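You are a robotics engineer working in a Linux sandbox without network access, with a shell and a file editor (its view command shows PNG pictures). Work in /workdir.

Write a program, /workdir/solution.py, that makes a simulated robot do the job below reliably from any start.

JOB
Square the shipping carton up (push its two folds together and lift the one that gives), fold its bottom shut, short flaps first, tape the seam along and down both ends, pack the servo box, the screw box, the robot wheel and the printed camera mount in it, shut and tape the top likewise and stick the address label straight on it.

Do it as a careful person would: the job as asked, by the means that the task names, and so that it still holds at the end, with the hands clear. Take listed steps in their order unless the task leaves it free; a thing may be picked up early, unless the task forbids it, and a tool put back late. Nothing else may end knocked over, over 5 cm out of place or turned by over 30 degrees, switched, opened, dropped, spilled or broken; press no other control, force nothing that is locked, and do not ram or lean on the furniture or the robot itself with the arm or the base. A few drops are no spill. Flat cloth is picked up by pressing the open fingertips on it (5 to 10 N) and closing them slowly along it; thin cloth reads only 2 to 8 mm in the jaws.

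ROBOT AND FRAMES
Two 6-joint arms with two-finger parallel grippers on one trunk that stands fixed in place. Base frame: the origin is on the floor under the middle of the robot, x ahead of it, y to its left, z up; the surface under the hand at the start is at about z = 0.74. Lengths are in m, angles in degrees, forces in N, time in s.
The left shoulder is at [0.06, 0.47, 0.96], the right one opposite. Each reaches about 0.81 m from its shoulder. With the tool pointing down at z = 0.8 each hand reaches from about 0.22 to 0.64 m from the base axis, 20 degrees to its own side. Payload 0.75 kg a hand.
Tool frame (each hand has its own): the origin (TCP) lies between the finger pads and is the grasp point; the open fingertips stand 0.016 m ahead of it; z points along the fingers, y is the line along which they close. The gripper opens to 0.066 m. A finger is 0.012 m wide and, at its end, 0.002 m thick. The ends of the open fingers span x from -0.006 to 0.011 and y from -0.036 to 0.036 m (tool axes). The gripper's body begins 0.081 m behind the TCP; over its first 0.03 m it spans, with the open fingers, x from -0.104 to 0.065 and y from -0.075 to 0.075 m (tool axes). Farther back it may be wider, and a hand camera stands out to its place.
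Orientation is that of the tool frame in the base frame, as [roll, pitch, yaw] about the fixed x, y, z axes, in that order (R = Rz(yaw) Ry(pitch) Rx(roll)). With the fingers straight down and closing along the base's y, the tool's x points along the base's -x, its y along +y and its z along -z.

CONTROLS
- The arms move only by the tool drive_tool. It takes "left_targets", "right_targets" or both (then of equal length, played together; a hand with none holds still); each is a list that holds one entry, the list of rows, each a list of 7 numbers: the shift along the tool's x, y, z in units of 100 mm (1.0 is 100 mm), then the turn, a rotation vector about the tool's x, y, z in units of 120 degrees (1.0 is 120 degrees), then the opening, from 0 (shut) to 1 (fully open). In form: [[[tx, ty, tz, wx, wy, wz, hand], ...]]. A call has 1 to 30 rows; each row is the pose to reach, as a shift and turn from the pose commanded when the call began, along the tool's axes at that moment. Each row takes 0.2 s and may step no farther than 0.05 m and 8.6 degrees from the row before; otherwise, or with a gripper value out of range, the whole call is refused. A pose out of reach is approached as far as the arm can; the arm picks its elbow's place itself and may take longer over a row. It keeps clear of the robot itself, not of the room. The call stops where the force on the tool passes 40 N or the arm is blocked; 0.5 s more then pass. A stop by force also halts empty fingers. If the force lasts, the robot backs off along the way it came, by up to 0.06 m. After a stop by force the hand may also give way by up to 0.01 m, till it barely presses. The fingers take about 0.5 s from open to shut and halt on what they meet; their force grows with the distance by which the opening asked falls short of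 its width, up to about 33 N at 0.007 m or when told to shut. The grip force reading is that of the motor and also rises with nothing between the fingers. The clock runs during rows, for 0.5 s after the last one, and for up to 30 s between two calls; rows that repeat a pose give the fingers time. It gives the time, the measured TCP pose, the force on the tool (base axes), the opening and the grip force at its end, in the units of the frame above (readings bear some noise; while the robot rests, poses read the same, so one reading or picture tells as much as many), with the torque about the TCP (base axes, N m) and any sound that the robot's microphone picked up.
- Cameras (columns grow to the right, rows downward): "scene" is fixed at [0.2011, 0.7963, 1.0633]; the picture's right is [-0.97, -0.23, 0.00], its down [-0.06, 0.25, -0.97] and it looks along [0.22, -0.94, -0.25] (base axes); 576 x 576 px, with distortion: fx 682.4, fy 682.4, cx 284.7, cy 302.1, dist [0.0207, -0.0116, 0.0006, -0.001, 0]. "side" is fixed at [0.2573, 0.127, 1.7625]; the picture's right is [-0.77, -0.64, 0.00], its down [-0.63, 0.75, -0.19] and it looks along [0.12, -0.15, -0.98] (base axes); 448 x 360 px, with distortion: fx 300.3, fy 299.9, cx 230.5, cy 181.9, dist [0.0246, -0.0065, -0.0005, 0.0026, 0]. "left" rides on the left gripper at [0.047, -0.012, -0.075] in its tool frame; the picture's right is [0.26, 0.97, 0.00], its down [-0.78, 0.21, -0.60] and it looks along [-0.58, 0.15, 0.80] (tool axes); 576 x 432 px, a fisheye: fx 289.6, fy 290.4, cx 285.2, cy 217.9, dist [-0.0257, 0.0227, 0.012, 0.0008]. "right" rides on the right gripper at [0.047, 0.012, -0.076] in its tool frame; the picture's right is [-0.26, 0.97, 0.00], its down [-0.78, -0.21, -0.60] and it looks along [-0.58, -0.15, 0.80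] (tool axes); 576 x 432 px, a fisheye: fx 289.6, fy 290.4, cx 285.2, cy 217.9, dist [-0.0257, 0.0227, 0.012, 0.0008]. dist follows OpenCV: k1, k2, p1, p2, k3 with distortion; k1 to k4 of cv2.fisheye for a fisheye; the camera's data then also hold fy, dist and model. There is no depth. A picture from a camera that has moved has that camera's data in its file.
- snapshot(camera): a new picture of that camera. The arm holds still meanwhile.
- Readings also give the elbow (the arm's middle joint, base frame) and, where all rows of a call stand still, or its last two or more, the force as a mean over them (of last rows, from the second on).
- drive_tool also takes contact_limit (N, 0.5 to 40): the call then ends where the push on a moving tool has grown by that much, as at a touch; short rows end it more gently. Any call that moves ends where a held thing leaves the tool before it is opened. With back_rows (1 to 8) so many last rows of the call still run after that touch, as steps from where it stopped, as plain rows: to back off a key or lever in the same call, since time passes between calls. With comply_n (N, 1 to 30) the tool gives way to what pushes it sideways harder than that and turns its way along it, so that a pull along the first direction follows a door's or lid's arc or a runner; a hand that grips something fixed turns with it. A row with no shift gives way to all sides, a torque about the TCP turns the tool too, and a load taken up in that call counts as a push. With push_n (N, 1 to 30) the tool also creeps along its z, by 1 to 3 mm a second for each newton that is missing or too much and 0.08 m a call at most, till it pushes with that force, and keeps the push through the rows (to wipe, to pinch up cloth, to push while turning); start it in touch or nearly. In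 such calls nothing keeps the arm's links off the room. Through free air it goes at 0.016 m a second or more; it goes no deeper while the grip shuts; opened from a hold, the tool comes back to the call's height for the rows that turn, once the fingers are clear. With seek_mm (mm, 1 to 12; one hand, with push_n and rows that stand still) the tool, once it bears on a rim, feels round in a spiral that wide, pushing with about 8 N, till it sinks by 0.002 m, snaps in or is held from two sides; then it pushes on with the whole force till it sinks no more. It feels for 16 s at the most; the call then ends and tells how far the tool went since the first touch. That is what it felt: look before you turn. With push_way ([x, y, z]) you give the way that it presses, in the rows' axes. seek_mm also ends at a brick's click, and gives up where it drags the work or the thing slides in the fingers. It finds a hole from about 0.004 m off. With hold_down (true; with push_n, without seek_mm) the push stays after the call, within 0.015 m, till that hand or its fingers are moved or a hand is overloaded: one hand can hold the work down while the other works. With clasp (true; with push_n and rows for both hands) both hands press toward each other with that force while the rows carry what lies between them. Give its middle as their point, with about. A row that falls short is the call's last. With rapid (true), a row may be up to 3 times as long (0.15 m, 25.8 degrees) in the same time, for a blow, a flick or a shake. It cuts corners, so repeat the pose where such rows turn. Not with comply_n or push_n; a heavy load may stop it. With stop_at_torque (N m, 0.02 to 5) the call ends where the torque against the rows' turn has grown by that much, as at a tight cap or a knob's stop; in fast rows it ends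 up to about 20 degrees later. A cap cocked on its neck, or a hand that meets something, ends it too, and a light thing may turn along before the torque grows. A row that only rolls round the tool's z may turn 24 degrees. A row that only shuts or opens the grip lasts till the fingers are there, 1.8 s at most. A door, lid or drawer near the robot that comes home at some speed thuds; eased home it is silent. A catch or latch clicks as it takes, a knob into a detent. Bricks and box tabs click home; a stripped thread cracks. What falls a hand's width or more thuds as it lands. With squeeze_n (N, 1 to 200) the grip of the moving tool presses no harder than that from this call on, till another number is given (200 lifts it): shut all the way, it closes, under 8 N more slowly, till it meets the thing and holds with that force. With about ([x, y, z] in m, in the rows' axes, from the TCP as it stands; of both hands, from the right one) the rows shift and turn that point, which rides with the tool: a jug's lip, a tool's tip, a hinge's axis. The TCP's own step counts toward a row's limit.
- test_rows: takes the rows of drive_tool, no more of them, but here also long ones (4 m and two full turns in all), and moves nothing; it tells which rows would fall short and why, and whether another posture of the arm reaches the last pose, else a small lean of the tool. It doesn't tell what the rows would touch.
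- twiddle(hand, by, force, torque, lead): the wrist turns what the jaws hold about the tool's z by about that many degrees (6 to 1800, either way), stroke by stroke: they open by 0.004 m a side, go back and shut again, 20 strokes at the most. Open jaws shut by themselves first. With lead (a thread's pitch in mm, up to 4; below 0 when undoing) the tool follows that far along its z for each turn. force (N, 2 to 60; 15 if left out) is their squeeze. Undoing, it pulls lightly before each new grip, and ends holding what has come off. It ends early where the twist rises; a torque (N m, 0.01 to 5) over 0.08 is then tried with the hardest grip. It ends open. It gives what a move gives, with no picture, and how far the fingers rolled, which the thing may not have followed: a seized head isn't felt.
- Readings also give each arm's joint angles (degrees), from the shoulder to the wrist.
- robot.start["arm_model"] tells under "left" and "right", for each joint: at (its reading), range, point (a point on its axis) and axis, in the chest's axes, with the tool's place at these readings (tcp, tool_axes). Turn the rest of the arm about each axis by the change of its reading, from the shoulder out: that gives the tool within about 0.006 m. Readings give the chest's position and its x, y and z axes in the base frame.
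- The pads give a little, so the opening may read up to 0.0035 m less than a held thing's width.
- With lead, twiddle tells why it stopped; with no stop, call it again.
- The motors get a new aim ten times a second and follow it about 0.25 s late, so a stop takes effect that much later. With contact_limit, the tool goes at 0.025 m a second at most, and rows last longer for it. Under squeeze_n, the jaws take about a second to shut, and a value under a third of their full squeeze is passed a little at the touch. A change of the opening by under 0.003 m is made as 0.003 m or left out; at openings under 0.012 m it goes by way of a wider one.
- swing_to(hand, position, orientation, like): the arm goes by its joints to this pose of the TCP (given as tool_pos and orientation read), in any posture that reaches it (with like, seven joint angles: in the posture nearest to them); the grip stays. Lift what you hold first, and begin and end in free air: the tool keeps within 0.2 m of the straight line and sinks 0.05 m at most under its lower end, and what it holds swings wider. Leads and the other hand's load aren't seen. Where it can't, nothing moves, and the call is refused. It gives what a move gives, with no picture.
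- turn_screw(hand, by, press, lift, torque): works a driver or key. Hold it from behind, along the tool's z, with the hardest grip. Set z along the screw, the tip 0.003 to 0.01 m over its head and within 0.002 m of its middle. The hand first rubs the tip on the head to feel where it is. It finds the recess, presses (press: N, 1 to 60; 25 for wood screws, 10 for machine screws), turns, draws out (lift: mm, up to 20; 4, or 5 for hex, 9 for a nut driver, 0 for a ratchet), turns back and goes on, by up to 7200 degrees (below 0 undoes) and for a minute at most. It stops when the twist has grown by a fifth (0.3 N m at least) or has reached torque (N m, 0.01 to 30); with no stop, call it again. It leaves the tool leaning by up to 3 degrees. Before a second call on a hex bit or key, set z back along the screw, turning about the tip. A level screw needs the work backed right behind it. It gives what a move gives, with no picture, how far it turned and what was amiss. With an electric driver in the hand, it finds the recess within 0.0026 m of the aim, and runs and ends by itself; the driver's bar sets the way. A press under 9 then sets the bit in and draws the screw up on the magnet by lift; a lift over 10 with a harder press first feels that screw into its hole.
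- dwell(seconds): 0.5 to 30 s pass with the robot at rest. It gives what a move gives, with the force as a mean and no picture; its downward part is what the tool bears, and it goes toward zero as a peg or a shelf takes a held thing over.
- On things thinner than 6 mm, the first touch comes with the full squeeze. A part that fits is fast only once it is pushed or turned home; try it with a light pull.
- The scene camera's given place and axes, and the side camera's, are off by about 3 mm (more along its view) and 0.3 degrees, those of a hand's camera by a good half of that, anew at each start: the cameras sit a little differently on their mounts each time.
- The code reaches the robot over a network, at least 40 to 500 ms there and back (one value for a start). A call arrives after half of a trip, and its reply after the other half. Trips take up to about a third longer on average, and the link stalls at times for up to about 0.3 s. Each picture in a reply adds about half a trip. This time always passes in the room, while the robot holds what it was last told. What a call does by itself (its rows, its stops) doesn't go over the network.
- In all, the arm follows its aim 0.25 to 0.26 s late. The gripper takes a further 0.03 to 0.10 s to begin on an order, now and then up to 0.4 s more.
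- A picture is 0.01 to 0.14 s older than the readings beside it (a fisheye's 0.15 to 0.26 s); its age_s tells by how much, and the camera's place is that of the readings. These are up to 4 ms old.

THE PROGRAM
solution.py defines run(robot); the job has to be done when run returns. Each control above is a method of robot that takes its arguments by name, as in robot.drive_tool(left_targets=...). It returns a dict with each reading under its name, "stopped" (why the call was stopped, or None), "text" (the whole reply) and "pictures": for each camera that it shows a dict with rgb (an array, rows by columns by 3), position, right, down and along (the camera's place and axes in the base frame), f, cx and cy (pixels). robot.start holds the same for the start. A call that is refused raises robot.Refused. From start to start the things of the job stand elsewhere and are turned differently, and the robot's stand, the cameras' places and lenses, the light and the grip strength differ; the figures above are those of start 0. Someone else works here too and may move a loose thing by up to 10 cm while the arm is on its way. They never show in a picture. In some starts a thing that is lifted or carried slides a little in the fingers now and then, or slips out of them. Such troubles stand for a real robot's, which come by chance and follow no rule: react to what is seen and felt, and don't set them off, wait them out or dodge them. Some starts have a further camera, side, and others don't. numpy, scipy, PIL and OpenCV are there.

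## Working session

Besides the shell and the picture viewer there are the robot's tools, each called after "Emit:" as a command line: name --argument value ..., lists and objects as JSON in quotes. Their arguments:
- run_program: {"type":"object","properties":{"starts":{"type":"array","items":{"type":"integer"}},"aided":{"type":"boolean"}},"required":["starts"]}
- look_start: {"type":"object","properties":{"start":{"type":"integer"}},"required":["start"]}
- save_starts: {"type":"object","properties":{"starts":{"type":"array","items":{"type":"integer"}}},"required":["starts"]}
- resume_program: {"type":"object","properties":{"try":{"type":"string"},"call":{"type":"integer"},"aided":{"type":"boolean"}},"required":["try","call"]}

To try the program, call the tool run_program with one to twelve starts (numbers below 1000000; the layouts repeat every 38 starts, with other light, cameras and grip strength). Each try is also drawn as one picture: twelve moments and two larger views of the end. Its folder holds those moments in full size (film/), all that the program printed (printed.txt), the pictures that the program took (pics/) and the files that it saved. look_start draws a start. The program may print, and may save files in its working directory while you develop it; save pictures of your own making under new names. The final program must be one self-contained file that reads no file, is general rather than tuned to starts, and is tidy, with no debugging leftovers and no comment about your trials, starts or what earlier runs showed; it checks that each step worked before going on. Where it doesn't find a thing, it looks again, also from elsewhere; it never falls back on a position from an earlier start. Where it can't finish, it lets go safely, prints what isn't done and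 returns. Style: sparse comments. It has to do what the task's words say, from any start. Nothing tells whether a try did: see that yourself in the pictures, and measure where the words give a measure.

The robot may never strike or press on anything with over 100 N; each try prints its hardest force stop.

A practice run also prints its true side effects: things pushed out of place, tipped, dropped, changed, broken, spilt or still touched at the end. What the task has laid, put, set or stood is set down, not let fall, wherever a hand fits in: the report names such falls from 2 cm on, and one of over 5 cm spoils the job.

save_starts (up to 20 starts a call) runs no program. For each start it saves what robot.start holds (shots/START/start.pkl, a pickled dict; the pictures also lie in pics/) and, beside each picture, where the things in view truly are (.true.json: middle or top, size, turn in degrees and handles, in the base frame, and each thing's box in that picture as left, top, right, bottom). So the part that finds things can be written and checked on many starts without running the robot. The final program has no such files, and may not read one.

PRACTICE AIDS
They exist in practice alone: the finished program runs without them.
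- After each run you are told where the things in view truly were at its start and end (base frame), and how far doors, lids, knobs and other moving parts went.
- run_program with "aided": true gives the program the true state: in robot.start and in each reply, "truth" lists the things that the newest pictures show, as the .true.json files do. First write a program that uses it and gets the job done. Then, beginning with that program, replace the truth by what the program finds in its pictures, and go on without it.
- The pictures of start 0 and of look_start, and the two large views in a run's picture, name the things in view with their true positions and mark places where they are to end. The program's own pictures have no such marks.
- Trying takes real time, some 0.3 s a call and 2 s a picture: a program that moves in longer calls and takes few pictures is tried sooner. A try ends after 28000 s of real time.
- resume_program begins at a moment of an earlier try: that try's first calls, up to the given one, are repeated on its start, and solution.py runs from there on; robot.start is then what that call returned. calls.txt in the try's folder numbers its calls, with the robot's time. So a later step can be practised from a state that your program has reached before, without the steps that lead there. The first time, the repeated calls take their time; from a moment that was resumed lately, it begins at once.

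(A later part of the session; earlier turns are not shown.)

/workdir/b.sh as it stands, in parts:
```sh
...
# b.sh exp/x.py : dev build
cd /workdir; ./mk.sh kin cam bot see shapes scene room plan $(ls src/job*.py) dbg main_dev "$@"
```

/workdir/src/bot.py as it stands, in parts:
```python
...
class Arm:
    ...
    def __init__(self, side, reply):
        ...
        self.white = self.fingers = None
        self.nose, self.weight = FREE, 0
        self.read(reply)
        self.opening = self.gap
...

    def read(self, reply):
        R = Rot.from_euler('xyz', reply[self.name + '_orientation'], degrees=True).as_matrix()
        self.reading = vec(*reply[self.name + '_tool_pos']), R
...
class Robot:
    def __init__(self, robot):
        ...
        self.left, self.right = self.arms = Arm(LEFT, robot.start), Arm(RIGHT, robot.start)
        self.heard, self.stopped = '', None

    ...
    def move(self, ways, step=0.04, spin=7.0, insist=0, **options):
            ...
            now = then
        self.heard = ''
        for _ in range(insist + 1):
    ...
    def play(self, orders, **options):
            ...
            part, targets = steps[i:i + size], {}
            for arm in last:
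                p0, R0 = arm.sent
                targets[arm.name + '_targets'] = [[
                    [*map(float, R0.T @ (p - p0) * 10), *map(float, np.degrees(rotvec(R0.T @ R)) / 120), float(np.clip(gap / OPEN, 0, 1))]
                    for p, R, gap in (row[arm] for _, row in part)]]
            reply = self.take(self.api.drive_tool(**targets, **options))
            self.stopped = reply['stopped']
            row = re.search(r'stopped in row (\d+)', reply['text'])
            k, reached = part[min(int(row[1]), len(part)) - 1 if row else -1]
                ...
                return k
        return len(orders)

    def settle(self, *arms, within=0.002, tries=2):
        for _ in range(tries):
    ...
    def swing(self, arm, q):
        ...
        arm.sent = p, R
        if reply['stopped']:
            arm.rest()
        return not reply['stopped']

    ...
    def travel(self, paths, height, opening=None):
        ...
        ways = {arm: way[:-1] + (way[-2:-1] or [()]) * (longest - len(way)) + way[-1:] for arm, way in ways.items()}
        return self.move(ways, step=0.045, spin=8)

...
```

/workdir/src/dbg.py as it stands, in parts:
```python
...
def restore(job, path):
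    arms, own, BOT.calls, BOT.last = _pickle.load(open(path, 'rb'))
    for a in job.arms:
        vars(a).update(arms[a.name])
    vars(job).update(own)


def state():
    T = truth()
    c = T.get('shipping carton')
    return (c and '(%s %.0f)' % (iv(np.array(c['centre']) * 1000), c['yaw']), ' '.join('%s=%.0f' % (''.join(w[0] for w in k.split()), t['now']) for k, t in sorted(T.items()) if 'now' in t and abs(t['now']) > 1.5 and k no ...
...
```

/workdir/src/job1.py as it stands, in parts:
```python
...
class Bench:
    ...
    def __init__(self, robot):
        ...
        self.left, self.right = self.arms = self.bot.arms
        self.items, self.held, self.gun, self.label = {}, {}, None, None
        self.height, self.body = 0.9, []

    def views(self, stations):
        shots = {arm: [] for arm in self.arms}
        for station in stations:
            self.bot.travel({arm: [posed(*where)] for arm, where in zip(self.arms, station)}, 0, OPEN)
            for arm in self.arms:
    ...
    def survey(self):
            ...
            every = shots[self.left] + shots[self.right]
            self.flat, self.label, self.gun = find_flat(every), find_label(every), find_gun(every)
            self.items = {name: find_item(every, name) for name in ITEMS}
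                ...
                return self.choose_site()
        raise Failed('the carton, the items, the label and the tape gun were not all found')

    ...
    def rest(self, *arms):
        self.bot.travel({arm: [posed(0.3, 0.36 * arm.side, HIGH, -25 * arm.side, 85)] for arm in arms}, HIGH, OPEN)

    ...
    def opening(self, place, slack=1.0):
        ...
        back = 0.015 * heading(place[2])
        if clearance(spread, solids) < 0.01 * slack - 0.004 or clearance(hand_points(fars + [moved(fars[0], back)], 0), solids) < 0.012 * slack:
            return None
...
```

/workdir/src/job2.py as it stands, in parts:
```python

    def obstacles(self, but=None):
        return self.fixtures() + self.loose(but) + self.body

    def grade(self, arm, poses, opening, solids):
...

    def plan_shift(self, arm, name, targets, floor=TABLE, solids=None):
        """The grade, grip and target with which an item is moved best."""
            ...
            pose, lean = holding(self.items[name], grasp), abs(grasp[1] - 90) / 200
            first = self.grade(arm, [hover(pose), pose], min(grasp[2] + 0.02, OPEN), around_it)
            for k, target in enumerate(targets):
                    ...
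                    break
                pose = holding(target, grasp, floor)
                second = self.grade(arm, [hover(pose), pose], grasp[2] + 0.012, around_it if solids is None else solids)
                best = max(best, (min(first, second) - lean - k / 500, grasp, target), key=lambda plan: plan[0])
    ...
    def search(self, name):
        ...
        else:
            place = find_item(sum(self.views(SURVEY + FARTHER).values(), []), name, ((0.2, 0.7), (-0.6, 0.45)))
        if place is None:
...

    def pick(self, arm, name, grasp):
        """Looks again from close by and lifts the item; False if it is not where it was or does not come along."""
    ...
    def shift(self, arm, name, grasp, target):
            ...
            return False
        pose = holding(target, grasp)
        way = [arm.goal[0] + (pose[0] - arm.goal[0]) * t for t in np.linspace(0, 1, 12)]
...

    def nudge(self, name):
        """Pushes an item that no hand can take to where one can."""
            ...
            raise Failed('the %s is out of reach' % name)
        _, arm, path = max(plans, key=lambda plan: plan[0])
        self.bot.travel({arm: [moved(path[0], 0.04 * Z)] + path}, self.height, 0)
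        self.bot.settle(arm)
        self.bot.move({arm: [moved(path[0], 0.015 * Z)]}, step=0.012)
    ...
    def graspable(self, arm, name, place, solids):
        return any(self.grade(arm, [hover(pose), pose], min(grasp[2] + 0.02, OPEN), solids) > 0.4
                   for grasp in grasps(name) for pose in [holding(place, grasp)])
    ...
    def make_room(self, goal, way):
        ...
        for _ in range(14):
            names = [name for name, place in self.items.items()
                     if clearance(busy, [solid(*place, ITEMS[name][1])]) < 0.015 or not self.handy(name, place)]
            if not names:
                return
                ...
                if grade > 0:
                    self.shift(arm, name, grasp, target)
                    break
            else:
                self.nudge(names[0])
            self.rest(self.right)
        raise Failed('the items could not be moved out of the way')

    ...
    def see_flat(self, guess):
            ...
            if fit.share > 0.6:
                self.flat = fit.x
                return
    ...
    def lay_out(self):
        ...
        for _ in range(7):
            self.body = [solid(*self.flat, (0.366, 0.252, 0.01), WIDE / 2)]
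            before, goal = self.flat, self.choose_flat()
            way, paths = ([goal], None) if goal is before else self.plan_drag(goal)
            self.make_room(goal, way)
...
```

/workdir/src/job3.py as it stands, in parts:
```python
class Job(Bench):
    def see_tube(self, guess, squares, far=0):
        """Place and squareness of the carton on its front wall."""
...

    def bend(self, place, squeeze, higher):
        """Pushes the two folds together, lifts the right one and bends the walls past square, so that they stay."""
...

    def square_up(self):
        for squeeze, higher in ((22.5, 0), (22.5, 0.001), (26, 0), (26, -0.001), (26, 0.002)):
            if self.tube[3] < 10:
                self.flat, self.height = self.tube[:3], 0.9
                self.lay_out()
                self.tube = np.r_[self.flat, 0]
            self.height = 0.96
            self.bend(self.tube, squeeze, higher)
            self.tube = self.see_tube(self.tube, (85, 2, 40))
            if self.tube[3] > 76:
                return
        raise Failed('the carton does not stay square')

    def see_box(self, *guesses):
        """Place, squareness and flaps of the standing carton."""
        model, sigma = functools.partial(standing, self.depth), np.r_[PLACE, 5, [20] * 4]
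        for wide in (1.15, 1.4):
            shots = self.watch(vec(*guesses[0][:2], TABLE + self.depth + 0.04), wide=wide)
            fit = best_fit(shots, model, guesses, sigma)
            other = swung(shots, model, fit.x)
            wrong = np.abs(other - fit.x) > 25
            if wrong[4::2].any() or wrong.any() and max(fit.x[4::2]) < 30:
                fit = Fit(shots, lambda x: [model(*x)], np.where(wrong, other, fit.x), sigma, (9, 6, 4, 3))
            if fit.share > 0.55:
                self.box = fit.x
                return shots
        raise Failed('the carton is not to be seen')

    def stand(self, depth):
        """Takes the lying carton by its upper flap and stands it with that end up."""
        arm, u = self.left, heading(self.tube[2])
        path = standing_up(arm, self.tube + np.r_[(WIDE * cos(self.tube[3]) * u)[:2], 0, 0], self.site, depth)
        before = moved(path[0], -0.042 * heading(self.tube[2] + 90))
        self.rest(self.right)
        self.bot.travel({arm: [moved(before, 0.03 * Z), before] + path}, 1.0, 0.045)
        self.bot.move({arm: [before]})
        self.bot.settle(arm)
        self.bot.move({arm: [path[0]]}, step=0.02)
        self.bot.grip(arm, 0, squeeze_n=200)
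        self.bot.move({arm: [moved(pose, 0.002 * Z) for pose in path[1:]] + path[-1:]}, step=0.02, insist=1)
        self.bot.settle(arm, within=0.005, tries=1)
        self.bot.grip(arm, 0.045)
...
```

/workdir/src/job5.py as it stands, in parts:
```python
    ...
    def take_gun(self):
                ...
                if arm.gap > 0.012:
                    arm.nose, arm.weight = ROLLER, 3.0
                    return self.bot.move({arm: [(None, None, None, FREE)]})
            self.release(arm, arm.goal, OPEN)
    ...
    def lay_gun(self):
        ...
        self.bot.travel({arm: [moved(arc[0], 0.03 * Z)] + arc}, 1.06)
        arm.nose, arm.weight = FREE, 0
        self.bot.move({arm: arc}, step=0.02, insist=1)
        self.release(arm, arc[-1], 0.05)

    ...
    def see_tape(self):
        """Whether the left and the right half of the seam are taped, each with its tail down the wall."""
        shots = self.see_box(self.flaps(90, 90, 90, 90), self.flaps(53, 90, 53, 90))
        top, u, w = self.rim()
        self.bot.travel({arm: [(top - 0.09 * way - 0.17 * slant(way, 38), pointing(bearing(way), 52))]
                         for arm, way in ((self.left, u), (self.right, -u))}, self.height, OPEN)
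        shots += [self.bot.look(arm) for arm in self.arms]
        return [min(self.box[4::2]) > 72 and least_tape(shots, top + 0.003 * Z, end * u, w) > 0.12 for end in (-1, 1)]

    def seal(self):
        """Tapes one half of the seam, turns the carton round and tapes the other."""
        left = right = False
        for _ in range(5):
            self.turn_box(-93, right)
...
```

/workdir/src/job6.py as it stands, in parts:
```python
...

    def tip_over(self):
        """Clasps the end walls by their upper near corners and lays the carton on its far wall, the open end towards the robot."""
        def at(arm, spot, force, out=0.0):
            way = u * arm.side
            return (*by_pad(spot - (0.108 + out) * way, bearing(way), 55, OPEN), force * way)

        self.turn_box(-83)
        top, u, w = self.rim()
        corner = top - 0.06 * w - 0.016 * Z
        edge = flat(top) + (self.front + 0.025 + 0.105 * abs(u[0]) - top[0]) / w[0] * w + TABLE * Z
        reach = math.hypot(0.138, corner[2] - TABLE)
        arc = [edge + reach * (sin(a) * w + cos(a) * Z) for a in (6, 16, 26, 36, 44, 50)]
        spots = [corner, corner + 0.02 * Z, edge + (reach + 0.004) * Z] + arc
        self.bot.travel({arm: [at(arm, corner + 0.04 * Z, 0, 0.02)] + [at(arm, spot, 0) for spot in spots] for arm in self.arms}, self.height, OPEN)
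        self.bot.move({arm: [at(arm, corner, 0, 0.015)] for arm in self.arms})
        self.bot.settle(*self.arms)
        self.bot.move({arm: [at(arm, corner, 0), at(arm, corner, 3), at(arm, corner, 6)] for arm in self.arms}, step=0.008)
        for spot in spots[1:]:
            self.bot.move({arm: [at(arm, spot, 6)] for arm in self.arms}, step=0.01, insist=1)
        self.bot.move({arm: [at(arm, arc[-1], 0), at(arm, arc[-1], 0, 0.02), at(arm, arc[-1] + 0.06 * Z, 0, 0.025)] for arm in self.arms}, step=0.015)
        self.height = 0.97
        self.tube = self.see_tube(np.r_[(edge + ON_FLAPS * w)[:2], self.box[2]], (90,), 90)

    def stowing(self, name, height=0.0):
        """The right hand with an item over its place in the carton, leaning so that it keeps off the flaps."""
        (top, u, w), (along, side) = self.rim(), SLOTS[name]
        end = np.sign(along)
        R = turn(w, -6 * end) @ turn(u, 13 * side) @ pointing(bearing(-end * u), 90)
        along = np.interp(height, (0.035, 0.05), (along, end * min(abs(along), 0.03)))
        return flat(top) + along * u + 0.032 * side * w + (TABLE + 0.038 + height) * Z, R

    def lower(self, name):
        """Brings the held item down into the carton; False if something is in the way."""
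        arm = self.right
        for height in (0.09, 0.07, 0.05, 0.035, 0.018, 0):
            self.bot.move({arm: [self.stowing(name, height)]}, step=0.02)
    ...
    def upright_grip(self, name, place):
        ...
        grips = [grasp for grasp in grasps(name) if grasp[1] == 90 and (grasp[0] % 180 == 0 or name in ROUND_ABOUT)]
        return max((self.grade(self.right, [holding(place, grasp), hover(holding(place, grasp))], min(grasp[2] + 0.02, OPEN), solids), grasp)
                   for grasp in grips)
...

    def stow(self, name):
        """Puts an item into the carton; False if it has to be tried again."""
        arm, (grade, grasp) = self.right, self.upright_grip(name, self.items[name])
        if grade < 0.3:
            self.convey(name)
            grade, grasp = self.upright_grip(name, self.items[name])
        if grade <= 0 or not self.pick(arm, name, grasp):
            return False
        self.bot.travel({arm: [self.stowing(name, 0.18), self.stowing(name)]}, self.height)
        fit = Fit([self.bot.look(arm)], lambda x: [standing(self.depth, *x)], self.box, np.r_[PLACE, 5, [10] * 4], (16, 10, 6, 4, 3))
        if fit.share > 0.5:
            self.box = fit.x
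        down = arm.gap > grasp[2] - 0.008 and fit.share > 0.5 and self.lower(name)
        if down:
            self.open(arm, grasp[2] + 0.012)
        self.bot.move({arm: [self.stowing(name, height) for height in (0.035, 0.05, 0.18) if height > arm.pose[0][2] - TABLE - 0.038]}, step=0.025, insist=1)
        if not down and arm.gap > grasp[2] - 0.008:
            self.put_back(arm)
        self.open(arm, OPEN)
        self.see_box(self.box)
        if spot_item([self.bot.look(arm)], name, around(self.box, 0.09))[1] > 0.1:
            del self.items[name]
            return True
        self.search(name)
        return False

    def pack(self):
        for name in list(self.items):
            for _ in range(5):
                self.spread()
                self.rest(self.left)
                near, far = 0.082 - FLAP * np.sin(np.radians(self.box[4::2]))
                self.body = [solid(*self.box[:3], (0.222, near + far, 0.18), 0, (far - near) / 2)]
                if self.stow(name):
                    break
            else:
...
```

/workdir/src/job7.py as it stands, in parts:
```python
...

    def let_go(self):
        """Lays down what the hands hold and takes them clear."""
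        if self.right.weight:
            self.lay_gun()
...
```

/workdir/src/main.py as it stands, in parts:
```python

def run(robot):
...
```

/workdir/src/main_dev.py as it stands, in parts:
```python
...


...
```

```bash
cd /workdir && cat ed.py; python3 - <<'E'
from tools import *
import collections,re
for d in runs(70)+runs(71):
    L=log(d); marks=[(int(l.split()[1][1:]),l.split()[2]) for l in open(d+'/say.txt') if len(l.split())>2 and l.split()[2] not in ('STOP','SHORT','~','fit','least_tape','MARK')]
    out=[]
    for j in L:
        if j['stopped']:
            nxt=next((m for n,m in marks if n>=j['n']),'end')
            s=j['stopped']; k='slip' if 'held' in s else 'block' if 'block' in s else re.search(r'(\d+) N',s)[1]+'N' if re.search(r'(\d+) N',s) else s[:30]
            if not (k=='slip' and nxt=='crease'): out.append('%d:%s%s>%s'%(j['n'],k,'L' if '(left' in s else 'R',nxt))
    if out: print(d[-7:],*out)
print([j['stopped'] for j in log('runs/071_start41') if j['stopped'] and 'held' in j['stopped']][-1])
E
```

```text
def sub(f,a,b):
    f=f if '/' in f else 'src/%s.py'%f
    s=open(f).read(); assert s.count(a)==1,(f,a,s.count(a)); open(f,'w').write(s.replace(a,b))
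def cut(f,a,b,new):
    f=f if '/' in f else 'src/%s.py'%f
    s=open(f).read(); i=s.index(a); j=s.index(b,i) if b else len(s); open(f,'w').write(s[:i]+new+s[j:])
_start2 122:blockR>bend 124:blockR>bend 125:blockR>bend 126:blockR>bend 127:blockR>bend 128:blockR>bend 129:blockR>bend 130:blockL>bend 261:slipR>take_gun
_start3 138:52NL>fold_short 140:47NL>fold_short 143:slipL>fold_short
_start4 394:40NL>pick 412:slipL>search
_start6 542:44NR>lower 587:46NR>lower
_start7 74:40NL>search
start41 336:slipR>lay_gun 337:83NR>lay_gun 338:40NR>lay_gun 339:52NR>lay_gun
start45 458:51NR>pick
start46 56:40NR>shift 57:40NR>search 91:blockL>search 102:blockL>pick
start56 394:41NR>FAILED
start60 72:blockR>bend 73:blockR>bend 77:blockL>bend
stopped in row 8 (right hand): the held thing left the tool; the commanded pose is now the measured one
```

```bash
cd /workdir && python3 - <<'E'
from tools import *
timeline('runs/070_start2',259,264,names=('red tape gun',))
print(); timeline('runs/070_start6',538,544,names=('screw box','shipping carton'))
print(); timeline('runs/070_start4',391,395,names=('servo box',),side='left')
print(); timeline('runs/070_start4',410,413,names=('servo box',),side='left')
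print(); timeline('runs/070_start7',70,75,names=('servo box',),side='left')
print(); timeline('runs/071_start41',335,338,names=('red tape gun',))
for d in runs(70)+runs(71):
    last={}; out=[]
    for j in log(d):
        tips=[fakearm(s,j[n]['angles'],j[n]['faults']).pose[0] for s,n in ((LEFT,'left'),(RIGHT,'right'))]
        for t in j['truth'] or []:
            if 'centre' in t and t['name'] in ('servo box','screw box','robot wheel','printed camera mount','red tape gun','address label'):
                c=np.array(t['centre']); p=last.get(t['name'])
                if p is not None and norm(c-p[0])>0.02 and abs(c[2]-p[0][2])<0.002 and p[1]>=j['n']-1 and c[2]<0.775 and min(x[2] for x in tips)>0.79: out.append('%d %s %s hand %s'%(j['n'],t['name'][:5],iv((c-p[0])*1000),iv(min((x-p[0] for x in tips),key=norm)*1000)))
                last[t['name']]=c,j['n']
    if out: print(d[-7:],out)
E
```

```text
259 439,-578,769 q -22,24,120,25,25,-61 sh -1,0,0 F -6,2,3 507,-539,769,19 bbf=86 fbf=86 
260 440,-579,769 q -22,24,120,25,25,-60 sh -2,0,0 F -6,2,3 508,-540,769,19 bbf=86 fbf=86 
261 452,-576,888 q -21,10,113,15,46,-46 sh 66,25,143 F 0,0,0 500,-565,769,19 bbf=86 fbf=86 STOP
262 519,-551,1039 q -11,21,65,1,93,-29 sh -1,0,-8 F -10,2,-4 bbf=83 fbf=84 
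263 519,-551,1040 q -11,21,65,1,93,-29 sh -1,1,-9 F -12,2,-4 bbf=83 fbf=83 
264 519,-551,1040 q -11,21,65,1,93,-29 sh -1,1,-9 F -10,1,-3 bbf=82 fbf=83 

538 387,-164,963 q 40,29,68,6,97,-52 sh 2,1,-5 F 1,1,3 403,-106,763,86 361,-136,792,87 btf=-25 ftf=-41 
539 390,-161,873 q 40,35,76,6,84,-53 sh -1,-2,-5 F 1,1,3 403,-106,763,86 361,-136,792,87 btf=-25 ftf=-41 
540 390,-164,866 q 40,35,76,6,83,-52 sh -1,1,2 F -2,-3,1 403,-106,763,86 361,-136,792,87 btf=-25 ftf=-41 
541 391,-163,853 q 40,36,77,6,81,-53 sh -2,1,-5 F 2,1,9 402,-106,763,86 360,-136,792,87 btf=-25 ftf=-41 
542 391,-162,853 q 40,36,78,6,80,-55 sh -2,0,-25 F -5,-3,0 403,-106,763,86 360,-136,792,87 btf=-25 ftf=-41 STOP
543 390,-162,967 q 41,29,67,6,98,-51 sh -1,0,-9 F 0,0,-4 389,-107,763,81 343,-132,792,82 btf=-25 ftf=-41 
544 319,53,791 q 63,60,43,2,77,4 sh -2,-4,-10 F -8,-15,0 389,-107,763,81 343,-132,792,82 btf=-25 ftf=-41 

391 332,168,799 q 49,26,106,0,45,54 sh 4,1,2 F 1,-2,3 353,151,754,-1 btf=-33 ftf=-44 
392 339,171,800 q 48,26,106,0,45,53 sh -3,-1,1 F -4,6,1 376,130,754,-2 btf=-33 ftf=-44 
393 335,169,802 q 48,26,106,0,46,54 sh 1,0,-1 F 6,-6,-4 376,130,754,-2 btf=-33 ftf=-44 
394 340,163,783 q 49,28,106,0,40,54 sh -4,7,-22 F -1,3,5 381,124,754,-3 ftf=-44 STOP
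395 340,161,784 q 49,28,106,0,40,54 sh 0,1,-1 F 3,-4,3 380,127,754,-4 ftf=-44 

410 379,128,760 q 48,40,90,0,48,46 sh 0,-1,1 F -2,2,3 381,123,754,-6 ftf=-44 
411 381,127,803 q 48,35,89,0,54,46 sh -2,0,-2 F 0,0,-6 382,124,754,-8 ftf=-44 
412 380,127,810 q 48,34,89,0,54,46 sh -105,-72,-29 F -2,2,0 382,124,754,-8 btf=-33 ftf=-44 STOP
413 380,126,810 q 48,34,89,0,54,46 sh 0,1,0 F 6,-6,-1 382,124,754,-8 btf=-33 ftf=-44 

70 299,359,1050 q 25,-22,114,-1,82,-2 sh 1,1,0 F 5,-3,0 277,180,754,0  
71 299,359,1050 q 25,-22,114,-1,82,-2 sh 1,1,0 F 4,-2,1 277,180,754,0  
72 533,40,807 q 43,49,69,-5,29,93 sh -4,8,-24 F -4,3,20 277,180,754,0  
73 533,38,806 q 43,49,68,-3,29,91 sh -4,9,-23 F -8,5,29 277,180,754,0  
74 534,36,808 q 43,49,68,-4,29,92 sh -5,11,-25 F 3,-3,0 277,180,754,0  STOP
75 483,128,835 q 39,30,98,2,20,84 sh -3,6,-12 F 0,-2,-5 277,180,754,0  

335 pic 344,-343,1040,90  
336 466,-450,1027 q 4,-1,98,-3,66,6 sh -1,-4,-1 F 1,0,1 388,-476,789,-31  STOP
337 381,-444,811 q 7,7,139,-10,16,15 sh -11,-2,-42 F 0,1,-4 392,-476,789,-32  STOP
338 383,-444,810 q 7,7,139,-10,15,15 sh -13,-2,-41 F 0,1,2 394,-477,789,-32  STOP
_start2 ['261 red t -8,-25,0 hand -56,-36,119', '500 servo 76,-50,0 hand -3,3,45', '515 servo -85,1,0 hand -40,3,72']
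_start4 ['392 servo 23,-21,0 hand -14,20,46']
_start6 ['425 servo 58,-5,0 hand -2,6,53', '426 servo 35,-3,0 hand -62,9,47']
_start7 ['59 print -27,46,0 hand -38,1,60', '66 print -37,52,0 hand -35,8,58']
start37 ['30 screw 6,56,0 hand 6,-3,48', '31 screw 3,29,0 hand 4,-62,44']
start40 ['17 servo 34,-45,0 hand -5,-1,48']
start45 ['454 servo 39,-8,0 hand -4,-1,47']
start68 ['17 servo -2,-57,0 hand 3,3,46', '18 servo -1,-28,0 hand 4,57,47']
```

```bash
cd /workdir && W=170 ./s.sh 70 6 upright | head -32; sed -n 1,40p src/kin.py
```

```text
553 #407 MARK upright
575 #421 fit 416,-128,-87,88,-35,1,-24,1 0.93 (340,-129,792 93) btf=-25 ftf=-34 lw=92
575 #421 spread (340,-129,792 93) btf=-25 ftf=-34 lw=92
596 #431 pick l servo False (0, 102) 327,135,111 423,126,754
596 #431 shift l servo False (0, 102) 327,135,111 423,126,754
602 #432 spread (340,-129,792 93) btf=-25 ftf=-34 lbf=92 lw=92
609 #435 pick l servo False (0, 102) 419,127,111 423,126,754
609 #435 shift l servo False (0, 102) 419,127,111 423,126,754
616 #436 spread (340,-129,792 93) btf=-25 ftf=-34 lbf=92 lw=92
629 #444 pick l servo True (0, 102) 419,128,111 422,127,794
639 #450 shift l servo True (0, 102) 325,55,60 329,58,754
654 #458 pick r servo True (0, 90) 325,58,61 326,62,795
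666 #466 lower servo box True 1,-1,-2 (341,-129,794 93) btf=-25 lbf=92 lw=92
676 #472 fit 418,-127,-87,88,-36,0,-24,1 0.95 (342,-129,792 93) btf=-25 ftf=-34 lbf=92 lw=92
676 #473 spread (342,-129,792 93) btf=-25 ftf=-34 lbf=92 lw=92
689 #482 pick l screw True (0, 102) 365,243,1 371,243,796
708 #489 shift l screw True (0, 102) 325,40,150 325,40,756
732 #498 pick r screw True (0, 90) 323,36,150 325,39,798
747 #507 lower screw box True 0,-1,-1 (342,-134,792 94) ftf=-34 lbf=92 lw=92
756 #513 fit 419,-130,-86,88,-36,1,-24,1 0.95 (342,-134,792 94) btf=-25 ftf=-34 lbf=92 lw=92
756 #514 spread (342,-134,792 94) btf=-25 ftf=-34 lbf=92 lw=92
772 #523 pick l robot True (150, 90) 502,196,45 503,193,792
782 #529 shift l robot True (150, 90) 325,55,90 322,49,751
797 #537 pick r robot True (330, 90) 317,49,90 320,53,797
804 #542 STOP stopped in row 1 (right hand): the force on the tool passed its limit at 44 N (the reading
804 #542 lower robot wheel False 0,0,0 (360,-136,792 87) btf=-25 ftf=-41 lbf=92 lw=92
818 #551 fit 419,-146,-98,88,-44,0,-24,1 0.91 (343,-132,792 82) btf=-25 ftf=-41 lbf=91 lw=92
825 #556 search
825 #556 spread (343,-132,792 82) btf=-25 ftf=-41 lbf=91 lw=92
843 #565 pick l robot True (150, 90) 327,65,0 331,64,792
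851 #571 shift l robot True (150, 90) 325,40,0 326,40,751
876 #582 pick r robot True (150, 90) 325,38,0 326,40,796
import functools
import itertools
import math
import re

import cv2
import numpy as np
from scipy.spatial.transform import Rotation as Rot

X, Y, Z = np.eye(3)
LEFT, RIGHT = 1, -1
TABLE = 0.74


class Failed(Exception):
    pass


# ---------------------------------------------------------------- geometry

def vec(*a):
    return np.array(a, float)


def norm(v):
    return float(np.linalg.norm(v))


def unit(v):
    return np.asarray(v, float) / norm(v)


def flat(v):
    return vec(v[0], v[1], 0)


def sin(deg):
    return math.sin(math.radians(deg))
```

```bash
cd /workdir && cp -r src src_071 && cat > /tmp/e.py <<'E'
from ed import *
# ---- bot
sub('bot',"""        self.nose, self.weight = FREE, 0
        self.read(reply)""","""        self.carry()
        self.read(reply)""")
sub('bot',"""    def read(self, reply):
""","""    def carry(self, width=0.0, origin=None, nose=FREE, weight=0.0):
        self.width, self.origin, self.nose, self.weight = width, origin, nose, weight

    def read(self, reply):
""")
sub('bot',"self.heard, self.stopped = '', None","self.heard = ''")
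sub('bot',"""            self.stopped = reply['stopped']
""","")
cut('bot',"""            for arm in last:
                *arm.sent, arm.opening = reached[arm]""","""        return len(orders)""","""            for arm in last:
                *arm.sent, arm.opening = reached[arm]
            if not self.went(reply):
                return k
""")
sub('bot',"""    def settle(self,""","""    def went(self, reply):
        \"\"\"Whether a move ran to its end. A lost load is a failure.\"\"\"
        halted = [arm for arm in self.arms if reply['stopped'] or arm.name + ' hand out of reach' in reply['text']]
        for arm in halted:
            arm.rest()
        for arm in self.arms:
            if arm.width and (arm.gap < arm.width - 0.008 or arm.name + ' hand): the held thing left' in (reply['stopped'] or '')):
                arm.carry()
                raise Failed('something slipped out of the %s hand' % arm.name)
        return not halted

    def settle(self,""")
sub('bot',"""        if reply['stopped']:
            arm.rest()
        return not reply['stopped']""","""        return self.went(reply)""")
sub('bot',"""        return self.move(ways, step=0.045, spin=8)""","""        if not self.move(ways, step=0.045, spin=8) and any(norm(arm.pose[0] - path[0][0]) > 0.012 for arm, path in paths.items()):
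            raise Failed('something is in the way of the hands')""")
# ---- job1
cut('job1',"        self.items, self.held,","    def views","""        self.items, self.gun, self.label = {}, None, None
        self.tube = self.box = self.depth = None

    @property
    def flat(self):
        return self.tube[:3]

    @property
    def height(self):
        \"\"\"The height at which the hands pass over the carton.\"\"\"
        lying = 0.97 if self.tube is not None and self.tube[3] > 10 else 0.9
        return lying if self.box is None else max(lying, TABLE + self.depth + 0.18)

""")
sub('job1',"""            self.bot.travel({arm: [posed(*where)] for arm, where in zip(self.arms, station)}, 0, OPEN)""",
"""            self.bot.travel({arm: [posed(x, y, max(z, self.height + 0.01), *way)] for arm, (x, y, z, *way) in zip(self.arms, station)}, 0, OPEN)""")
cut('job1',"            self.flat, self.label, self.gun = find_flat","        raise Failed('the carton, the items","""            carton, label, gun = find_flat(every), find_label(every), find_gun(every)
            items = {name: find_item(every, name) for name in ITEMS}
            if not any(place is None for place in (carton, label, gun, *items.values())):
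                self.tube, self.label, self.gun, self.items = np.r_[carton, 0], label, gun, items
                self.front, self.end = find_rims(every)
                return self.choose_site()
""")
sub('job1',"""        self.bot.travel({arm: [posed(0.3, 0.36 * arm.side, HIGH, -25 * arm.side, 85)] for arm in arms}, HIGH, OPEN)""",
"""        poses = {arm: posed(0.3, 0.36 * arm.side, HIGH, -25 * arm.side, 85) for arm in arms}
        paths = {arm: [pose] for arm, pose in poses.items() if norm(arm.goal[0] - pose[0]) > 0.02}
        if paths:
            self.bot.travel(paths, HIGH, OPEN)

    def other(self, arm):
        return self.right if arm is self.left else self.left""")
sub('job1',"if clearance(spread, solids) < 0.01 * slack - 0.004 or clearance(","""if min(clearance(spread, solids), clearance(spread + 0.06 * Z, solids) - 0.004) < 0.01 * slack - 0.004:
            return None
        if clearance(""")
# ---- job2
sub('job2',"""    def obstacles(self, but=None):
        return self.fixtures() + self.loose(but) + self.body
""","""    def body(self):
        if self.box is None:
            return solid(*self.flat, (0.366, 0.252, 0.01), WIDE / 2)
        near, far = 0.082 - FLAP * np.sin(np.radians(np.minimum(self.box[4::2], 0)))
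        return solid(*self.box[:3], (0.222, near + far, 0.18), 0, (far - near) / 2)

    def obstacles(self, but=None):
        return self.fixtures() + self.loose(but) + [self.body()]
""")
sub('job2',"first = self.grade(arm, [hover(pose), pose], min(grasp[2] + 0.02, OPEN), around_it)","first = self.grade(arm, [hover(pose), pose], OPEN, around_it)")
sub('job2',"def plan_shift(self, arm, name, targets, floor=TABLE, solids=None):","def plan_shift(self, arm, name, targets):")
sub('job2',"pose = holding(target, grasp, floor)","pose = holding(target, grasp)")
sub('job2',"grasp[2] + 0.012, around_it if solids is None else solids)","grasp[2] + 0.012, around_it)")
sub('plan',"""def holding(place, grasp, floor=TABLE):
    return vec(place[0], place[1], floor + 0.021)""","""def holding(place, grasp):
    return vec(place[0], place[1], TABLE + 0.021)""")
sub('job2',"name, ((0.2, 0.7), (-0.6, 0.45)))","name, WHOLE_TOP)")
sub('scene',"BENCH = (0.2, 0.7), (-0.35, 0.42)","BENCH, WHOLE_TOP = ((0.2, 0.7), (-0.35, 0.42)), ((0.2, 0.7), (-0.6, 0.45))")
cut('job2',"    def pick(self","    def nudge(self",'''    def descend(self, arm, pose):
        """Lowers the open hand over a thing; False, with the hand raised again, if a finger lands on it."""
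        for by in (0.008, 0):
            if not self.bot.move({arm: [hover(pose, by)]}, step=0.02) or arm.pose[0][2] > hover(pose, by)[0][2] + 0.011:
                self.bot.move({arm: [hover(pose, 0.06)]}, insist=1)
                return False
        self.bot.settle(arm, within=0.003, tries=1)
        return True

    def pick(self, arm, name, grasp):
        """Looks again while it comes closer and lifts the item; False if that is not where it was or does not come along."""
        pose = holding(self.items[name], grasp)
        self.rest(self.other(arm))
        self.bot.travel({arm: [hover(pose), pose]}, self.height, OPEN)
        for _ in range(2):
            place = find_item([self.bot.look(arm)], name, around(self.items[name]))
            if place is None:
                self.search(name)
                return False
            change = place - self.items[name]
            change[2] = 0 if name == 'robot wheel' else wrap(change[2], 180)
            self.items[name] = self.items[name] + change
            pose = holding(self.items[name], grasp)
            if norm(change * (1, 1, 0.001)) > 0.02 or arm.ease([hover(pose), pose]) < 1:
                return False
            self.bot.move({arm: [hover(pose, 0.04)]})
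            self.bot.settle(arm)
        if not self.descend(arm, pose):
            return False
        self.bot.grip(arm, 0, squeeze_n=10)
        if not 0.015 < arm.gap < 0.062:
            self.release(arm, pose, OPEN)
            return False
        arm.carry(arm.gap, pose)
        self.bot.move({arm: [moved(pose, 0.04 * Z)]}, step=0.02)
        return True

    def open(self, arm, more=0.016):
        arm.carry()
        self.bot.grip(arm, min(arm.gap + more, OPEN), squeeze_n=200)

    def release(self, arm, pose, more=0.016):
        arm.carry()
        self.bot.move({arm: [pose]}, step=0.02)
        self.open(arm, more)
        self.bot.move({arm: [moved(pose, 0.03 * Z), moved(pose, 0.08 * Z)]}, step=0.03)

    def put_down(self, arm, pose, height):
        self.bot.travel({arm: [moved(pose, 0.02 * Z), pose]}, height)
        self.bot.settle(arm)
        self.release(arm, pose)

    def shift(self, arm, name, grasp, target):
        """Moves an item to another place on the table; False if it has to be tried again."""
        if not self.pick(arm, name, grasp):
            return False
        pose = holding(target, grasp)
        way = np.linspace(arm.goal[0], pose[0], 12) * (1, 1, 0) + (TABLE + 0.04) * Z
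        clear = clearance(way, self.fixtures()[1:] + [self.body()] * (self.box is not None)) > 0.1
        self.put_down(arm, pose, 0.82 if clear else self.height)
        self.items[name] = target
        return True

''')
sub('job2',"""        _, arm, path = max(plans, key=lambda plan: plan[0])
""","""        _, arm, path = max(plans, key=lambda plan: plan[0])
        self.rest(self.other(arm))
""")
sub('job2',"[hover(pose), pose], min(grasp[2] + 0.02, OPEN), solids) > 0.4","[hover(pose), pose], OPEN, solids) > 0.4")
sub('job2',"""                self.nudge(names[0])
            self.rest(self.right)
""","""                self.nudge(names[0])
""")
sub('job2',"""            names = [name for name, place in self.items.items()
                     if clearance(busy, [solid(*place, ITEMS[name][1])]) < 0.015 or not self.handy(name, place)]
""","""            names = [name for name, place in self.items.items() if clearance(busy, [solid(*place, ITEMS[name][1])]) < 0.015
                     or clearance(vec(*place[:2], TABLE)[None], [self.body()]) < 0.01 or not self.handy(name, place)]
""")
sub('job2',"self.flat = fit.x","self.tube = np.r_[fit.x, 0]")
sub('job2',"""            self.body = [solid(*self.flat, (0.366, 0.252, 0.01), WIDE / 2)]
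""","")
sub('job2',"if goal is before else","if (goal == before).all() else")
# ---- job3
cut('job3',"    def see_tube(self","    def bend(self",'''    def see_box(self, *guesses):
        """Place, squareness and flaps of the standing carton."""
        for wide in (1.15, 1.4):
            shots = self.watch(vec(*guesses[0][:2], TABLE + self.depth + 0.04), wide=wide)
            fit = fit_box(shots, self.depth, guesses)
            if fit.share > 0.55:
                self.box = fit.x
                return shots
        raise Failed('the carton is not to be seen')

    def see_carton(self):
        """Looks whether the carton lies or stands, where both may be, and how."""
        if self.tube is None:
            return self.see_box(self.box, self.flaps(90, 90, 90, 90), self.flaps(53, 89, 53, 89), self.flaps(0, 80, 0, 80))
        places = [place[:3] for place in (self.tube, self.box) if place is not None]
        for wide in (1.2, 1.45):
            shots = self.watch(vec(*np.mean(places, 0)[:2], TABLE + 0.06 * len(places)), wide=wide)
            squares = (85, 2, 40) if self.depth is None else (88,)
            fit = tube = best_fit(shots, lambda *x: lying(*x, 90 * self.taped), [np.r_[place, k] for place in places for k in squares], np.r_[PLACE, 15])
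            if self.box is not None:
                box = fit_box(shots, self.depth, [np.r_[place, self.box[3:]] for place in places[::-1]])
                fit = max(tube, box, key=lambda fit: fit.share)
            if fit.share > 0.6:
                self.tube, self.box = (fit.x, None) if fit is tube else (None, fit.x)
                return shots
        raise Failed('the carton is not to be seen')

''')
cut('job3',"    def square_up(self):",None,'''    def square_up(self):
        for squeeze, higher in ((22.5, 0), (22.5, 0.001), (26, 0), (26, -0.001), (26, 0.002)):
            if self.tube[3] < 10:
                self.lay_out()
            if self.tube[3] < 76:
                place, self.tube = self.tube, np.r_[self.flat, 85]
                self.bend(place, squeeze, higher)
                self.see_carton()
        if self.tube[3] < 76:
            raise Failed('the carton does not stay square')

    def stand(self, depth):
        """Takes the lying carton by its upper flap and stands it with that end up."""
        if self.box is not None:
            return
        arm, u = self.left, heading(self.tube[2])
        path = standing_up(arm, self.tube + np.r_[(WIDE * cos(self.tube[3]) * u)[:2], 0, 0], self.site, depth)
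        before = moved(path[0], -0.042 * heading(self.tube[2] + 90))
        self.rest(self.right)
        self.bot.travel({arm: [moved(before, 0.03 * Z), before] + path}, 1.0, 0.045)
        self.bot.move({arm: [before]})
        self.bot.settle(arm)
        self.bot.move({arm: [path[0]]}, step=0.02)
        self.bot.grip(arm, 0, squeeze_n=200)
        self.depth, self.box = depth, np.r_[self.site, 90, 0, 0, 0, 0]
        arm.carry(CARD)
        self.bot.move({arm: [moved(pose, 0.002 * Z) for pose in path[1:]] + path[-1:]}, step=0.02, insist=1)
        self.bot.settle(arm, within=0.005, tries=1)
        self.open(arm, 0.042)
        self.bot.move({arm: [hover(path[-1], 0.06)]}, step=0.03)
        self.see_carton()
        if self.box is None:
            raise Failed('the carton did not come to stand')
''')
sub('job1',"        self.tube = self.box = self.depth = None\n","        self.tube = self.box = self.depth = None\n        self.taped = self.astray = False\n")
sub('scene',"def find_item(",'''def fit_box(shots, depth, guesses):
    model, sigma = functools.partial(standing, depth), np.r_[PLACE, 5, [20] * 4]
    fit = best_fit(shots, model, guesses, sigma)
    other = swung(shots, model, fit.x)
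    wrong = np.abs(other - fit.x) > 25
    if wrong[4::2].any() or wrong.any() and max(fit.x[4::2]) < 30:
        return Fit(shots, lambda x: [model(*x)], np.where(wrong, other, fit.x), sigma, (9, 6, 4, 3))
    return fit


def find_item(''')
sub('see',"np.arange(-12, 103, 3)","np.arange(-51, 103, 3)")
# ---- job5
sub('job5',"""        shots = self.see_box(self.flaps(90, 90, 90, 90), self.flaps(53, 90, 53, 90))
""","""        shots = self.see_box(self.flaps(90, 90, 90, 90), self.flaps(53, 90, 53, 90))
        if min(self.box[4::2]) < 72:
            return False, False
""")
sub('job5',"return [min(self.box[4::2]) > 72 and least_tape(","return [least_tape(")
cut('job5',"        left = right = False\n",None,'''        for attempt in range(6):
            left, right = self.see_tape() if attempt or min(self.box[4::2]) > 72 else (False, False)
            if left and right:
                self.taped = True
                return
            self.turn_box(-93, right)
            self.hold_shut()
            self.take_gun()
            self.tape()
            self.lay_gun()
        raise Failed('the seam could not be taped')
''')
# ---- job6
cut('job6',"    def tip_over(self):","    def stowing(",'''    def tip_over(self):
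        """Clasps the end walls by their upper near corners and lays the carton on its far wall, the open end towards the robot."""
        def at(arm, spot, tilt, force, out=0.0):
            way = u * arm.side
            spot = spot - (0.108 + out) * way
            p, R, gap = by_pad(spot, bearing(way), 55, OPEN)
            return spot + turn(u, -tilt) @ (p - spot), turn(u, -tilt) @ R, gap, force * way

        if self.tube is not None:
            return
        self.turn_box(-83)
        top, u, w = self.rim()
        corner = top - 0.06 * w - 0.016 * Z
        edge = flat(top) + (self.front + 0.025 + 0.105 * abs(u[0]) - top[0]) / w[0] * w + TABLE * Z
        reach = math.hypot(0.138, corner[2] - TABLE)
        arc = [(edge + reach * (sin(a) * w + cos(a) * Z), 12) for a in (6, 16, 26, 36, 44, 50)]
        spots = [(corner, -12), (corner + 0.02 * Z, -8), (edge + (reach + 0.004) * Z, 10)] + arc
        self.bot.travel({arm: [at(arm, corner + 0.04 * Z, -12, 0, 0.02)] + [at(arm, *spot, 0) for spot in spots] for arm in self.arms},
                        self.height, OPEN)
        self.bot.move({arm: [at(arm, *spots[0], 0, 0.015)] for arm in self.arms})
        self.bot.settle(*self.arms)
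        self.tube = np.r_[(edge + ON_FLAPS * w)[:2], self.box[2], 90]
        self.bot.move({arm: [at(arm, *spots[0], force) for force in (0, 3, 6)] for arm in self.arms}, step=0.008)
        for spot in spots[1:]:
            self.bot.move({arm: [at(arm, *spot, 6)] for arm in self.arms}, step=0.01, insist=1)
        self.bot.move({arm: [at(arm, *arc[-1], 0), at(arm, *arc[-1], 0, 0.02), at(arm, arc[-1][0] + 0.06 * Z, 0, 0, 0.025)] for arm in self.arms},
                      step=0.015)
        self.see_carton()
        if self.tube is None:
            raise Failed('the carton did not tip over')

''')
sub('job6',"for height in (0.09, 0.07, 0.05, 0.035, 0.018, 0):","for height in (0.09, 0.075, 0.062, 0.05, 0.035, 0.018, 0):")
sub('job6',"hover(holding(place, grasp))], min(grasp[2] + 0.02, OPEN), solids)","hover(holding(place, grasp))], OPEN, solids)")
sub('job6',"""        self.shift(arm, name, grasp, target)
        self.rest(arm)
""","""        self.shift(arm, name, grasp, target)
""")
cut('job6',"    def stow(self",None,'''    def stow(self, name):
        arm, (grade, grasp) = self.right, self.upright_grip(name, self.items[name])
        if grade <= 0 or not self.pick(arm, name, grasp):
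            return
        self.bot.travel({arm: [self.stowing(name, 0.16), self.stowing(name)]}, self.height)
        if self.lower(name):
            self.open(arm, 0.013)
        above = arm.pose[0][2] - self.stowing(name)[0][2]
        self.bot.move({arm: [self.stowing(name, height) for height in (0.035, 0.05, 0.16) if height > above]}, step=0.025, insist=1)
        if arm.width:
            self.put_down(arm, arm.origin, self.height)
        self.see_box(self.box)

    def stowed(self, name):
        """Whether an item shows on the carton's floor, seen from straight above."""
        self.rest(self.left)
        self.bot.travel({self.right: [self.stowing(name, 0.2)]}, self.height, OPEN)
        place, score = spot_item([self.bot.look(self.right)], name, around(self.box, 0.11))
        top, u, w = self.rim()
        return score > 0.15 and (np.abs((place - top)[:2] @ np.c_[u, w][:2]) < (LONG / 2, WIDE / 2)).all()

    def pack(self):
        for name in list(self.items):
            for _ in range(6):
                self.spread()
                if self.stowed(name):
                    del self.items[name]
                    break
                if self.upright_grip(name, self.items[name])[0] < 0.3:
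                    self.convey(name)
                    self.see_box(self.box)
                self.stow(name)
            else:
                raise Failed('the %s could not be packed' % name)
''')
cut('job7',"    def let_go(self):",None,'''    def let_go(self):
        """Lays down what the hands hold and takes them clear."""
        for arm in self.arms:
            if arm.origin is None:
                arm.carry()
                self.bot.move({arm: [(*arm.pose, None, FREE)]}, step=0.02, insist=1)
                self.open(arm)
            self.bot.move({arm: [(None, None, None, FREE), highest(arm, *arm.goal, arm.goal[0][2] + 0.06)]}, step=0.02, insist=1)
        if self.right.weight:
            self.lay_gun()
        for arm in sorted(self.arms, key=lambda arm: -arm.side * arm.goal[0][1]):
            if arm.width:
                self.put_down(arm, arm.origin, self.height)
            self.rest(arm)

    def review(self):
        """Looks where the things are after a mishap."""
        if self.gun is None:
            return
        if self.items:
            shots = sum(self.views(SURVEY + FARTHER).values(), [])
            found = {name: find_item(shots, name, WHOLE_TOP) for name in self.items}
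            self.items.update({name: place for name, place in found.items() if place is not None})
        self.see_carton()
''')
sub('job5',"""                    arm.nose, arm.weight = ROLLER, 3.0
""","""                    arm.carry(arm.gap, pose, ROLLER, 3.0)
""")
sub('job5',"""        arm.nose, arm.weight = FREE, 0
""","""        arm.carry(arm.width)
""")
sub('job5',"self.release(arm, arc[-1], 0.05)","self.release(arm, arc[-1], 0.03)")
open('src/main.py','w').write('''

def run(robot):
    job = Job(robot)
    steps = [('finding the things', job.survey), ('squaring the carton up', job.square_up),
             ('standing it bottom up', lambda: job.stand(ON_FLAPS)), ('folding the bottom', job.fold), ('taping the bottom', job.seal),
             ('laying it over', job.tip_over), ('standing it upright', lambda: job.stand(ON_BOTTOM)), ('packing', job.pack),
             ('folding the top', job.fold), ('taping the top', job.seal), ('sticking the label on', job.stick_label)]
    troubles = []
    while steps and len(troubles) < 4:
        try:
            if troubles:
                job.let_go()
                job.review()
            steps[0][1]()
            steps, troubles = steps[1:], []
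        except (Failed, robot.Refused) as trouble:
            troubles.append(trouble)
    try:
        job.let_go()
    except (Failed, robot.Refused) as trouble:
        print('The hands may not be clear:', trouble)
    if steps:
        print('Not done: %s (%s)' % (', '.join(name for name, _ in steps), troubles[0]))
''')
cut('main_dev',"        for k in range(TRIES):","def true_rim","""        for k in range(TRIES):
            try:
                if k: job.let_go(); job.review()
                step()
                mark(job, name)
                break
            except Exception as e:
                say('FAILED', repr(e), *[l.strip()[20:] for l in traceback.format_exc().split('\\n') if 'line' in l][-4:] * (not isinstance(e, Failed) or 'reach [' in repr(e) or 'way of' in repr(e) or 'slipped' in repr(e)))
                if k == 0: mark(job, 'failed_' + name)
                if k + 1 == TRIES or not isinstance(e, Failed): return print('FAILED', repr(e))
    job.let_go()


TRIES = 4


""")
sub('dbg',"    vars(job).update(own)","""    for a in job.arms:
        vars(a).setdefault('width', 0.0); vars(a).setdefault('origin', None)
    if 'taped' not in own:
        name = path.split('ck_')[1][:-4]
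        own = {k: v for k, v in own.items() if k not in ('flat', 'height', 'body')}
        own['taped'] = name not in ('survey', 'square', 'stood', 'folded')
        own['box' if name in ('survey', 'square', 'tipped') else 'tube'] = None
    vars(job).update(own)""")
E
python3 /tmp/e.py && grep -n "self.held\|self.height =\|self.body\b[^(]\|see_tube\|put_back\|\.stopped" src/job*.py src/bot.py; cat t17.py t12.py | head -50
```

```text
from t3 import *
for i in [int(k) for k in sys.argv[1:]] or range(38):
    b=bench(i,Job); b.choose_site(); out=[]
    try:
        for k in range(4):
            g=b.choose_flat()
            if g is b.flat: break
            way,paths=b.plan_drag(g)
            dip=lambda p:round(math.degrees(math.asin(-p[0][1][2,2])))
            gap=''
            if len(paths)==2:
                l,r=paths.values(); gap=min(np.linalg.norm(hand_points([x],OPEN)[:,None]-hand_points([y],OPEN),axis=2).min() for x,y in zip(l,r)); gap='g%.0f'%(gap*1000)
            out.append(iv(way[-1]*(1000,1000,1))+" %s %s c%.0f"%([dip(p) for p in paths.values()],gap,1000*min(clearance(flat_print(p),b.fixtures()) for p in way[1:])))
            b.flat=way[-1]
    except Failed as e: out.append(str(e))
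    if out: print(i,*out,end=' | ')
from t11 import *
D=pickle.load(open('boxes.pkl','rb')); bad=0; t=time.time()
for d,k,depth,x,tr,c,yaw in D:
    ss=load(d,k); m=lambda *x: standing(depth,*x)
    for g in ((0,0,0,0),(90,90,90,90)):
        y=swung(ss,m,np.r_[x[:4],g]); e=y[4:]-tr
        if np.nanmax(np.abs(e[[0,2]] if min(tr[0],tr[2])>30 else e))>8: bad+=1; print(d[5:],k,g[0],y[4:].round(),tr.round())
print(bad,(time.time()-t)/len(D)/2)
```

```bash
cd /workdir && cat t3.py t5.py; (time python3 t12.py) 2>&1 | tail -12
```

```text
import os; os.environ['PARTS']='ALL'
from tools import *
import time
LAY=pickle.load(open('layouts.pkl','rb'))
def bench(i,cls=None):
    r=LAY[i]; b=(cls or Bench).__new__(cls or Bench); b.left,b.right=b.arms=fakearm(LEFT),fakearm(RIGHT)
    b.flat=r['flat']; b.label=r['address label']; b.items={n:r[n] for n in ITEMS}
    C=b.flat[:2]+0.255*heading(b.flat[2])[:2]
    b.gun=r.get('red tape gun',vec(0.46,flat_print(b.flat)[:,1].min()-0.09,5)); b.front,b.end=r.get('rims',(0.225 if min(p[0] for p in b.items.values())<0.315 else 0.275,max(0.24,max(p[1] for p in b.items.values())+0.06)))
    return b
if __name__=='__main__':
  for i in range(38):
    b=bench(i); t=time.time(); b.choose_site()
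    try: p=b.choose_flat()
    except Failed: print(i,'none',b.site); continue
    print(i,b.site[:2].round(3),b.flat.round(2),'->',p.round(2) if p is not b.flat else 'ok',b.opening(p,0.6),'%.1f'%(time.time()-t))
from lay2 import *
ims=[]
SEL=[int(k) for k in sys.argv[1:]] or range(38)
for i in SEL:
    b=bench(i,Job); b.choose_site(); b.body=[solid(*b.flat,(0.366,0.252,0.01),WIDE/2)]; t=time.time(); moves=[]
    def shift(arm,name,grasp,target): gr=b.grade(arm,[hover(holding(b.items[name],grasp)),holding(b.items[name],grasp)],min(grasp[2]+0.02,OPEN),b.obstacles(name)); b.items[name]=target; moves.append(arm.name[0]+("%.1f,%d"%(gr,grasp[1]))*int(gr<0.5)); len(SEL)<3 and print(name,target)
    b.bot=type('B',(),dict(travel=lambda s,p,*a:None,settle=lambda *a:None,move=lambda s,w,**k:setattr(b,'path',list(w.values())[0])))()
    def search(name): p=b.path; b.items[name]=b.items[name]+np.r_[0.06*unit(p[1][0]-p[0][0])[:2],20]; moves.append('n')
    b.search=search; b.height=0.9; b.shift=shift; b.rest=lambda *a:None
    g=b.flat
    try:
        g=b.choose_flat(); b.make_room(g,[g] if g is b.flat else b.plan_drag(g)[0]); res=""
    except Failed as e: res=str(e)
    print(i,''.join(m for m in moves),res[:14],end='| ')
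    ims.append(draw(b,[(solid(*g,(0.36,0.25,0.01),0.075),(200,0,0)),(solid(*b.site,(0.21,0.15,0.01)),(200,0,200))]))
mont(ims,'v/a.png',4,1.0,list(SEL))
060_start1 40 0 [36.  0. 15.  3.] [33.  0.  0.  1.]
060_start1 40 90 [36.  0. 15.  3.] [33.  0.  0.  1.]
060_start1 45 0 [33.  0. 18.  3.] [33.  0. -1.  1.]
060_start1 45 90 [33.  0. 18.  3.] [33.  0. -1.  1.]
061_start1 16 0 [ 87. 102.  48.  42.] [90. 90. 90. 90.]
062_start5 77 0 [ 66.  84.  66. 102.] [90. 90. 90. 94.]
062_start5 77 90 [ 84. 102.  66. 102.] [90. 90. 90. 94.]
7 0.3194688081741333

real	0m35.749s
user	0m31.786s
sys	0m0.295s
```

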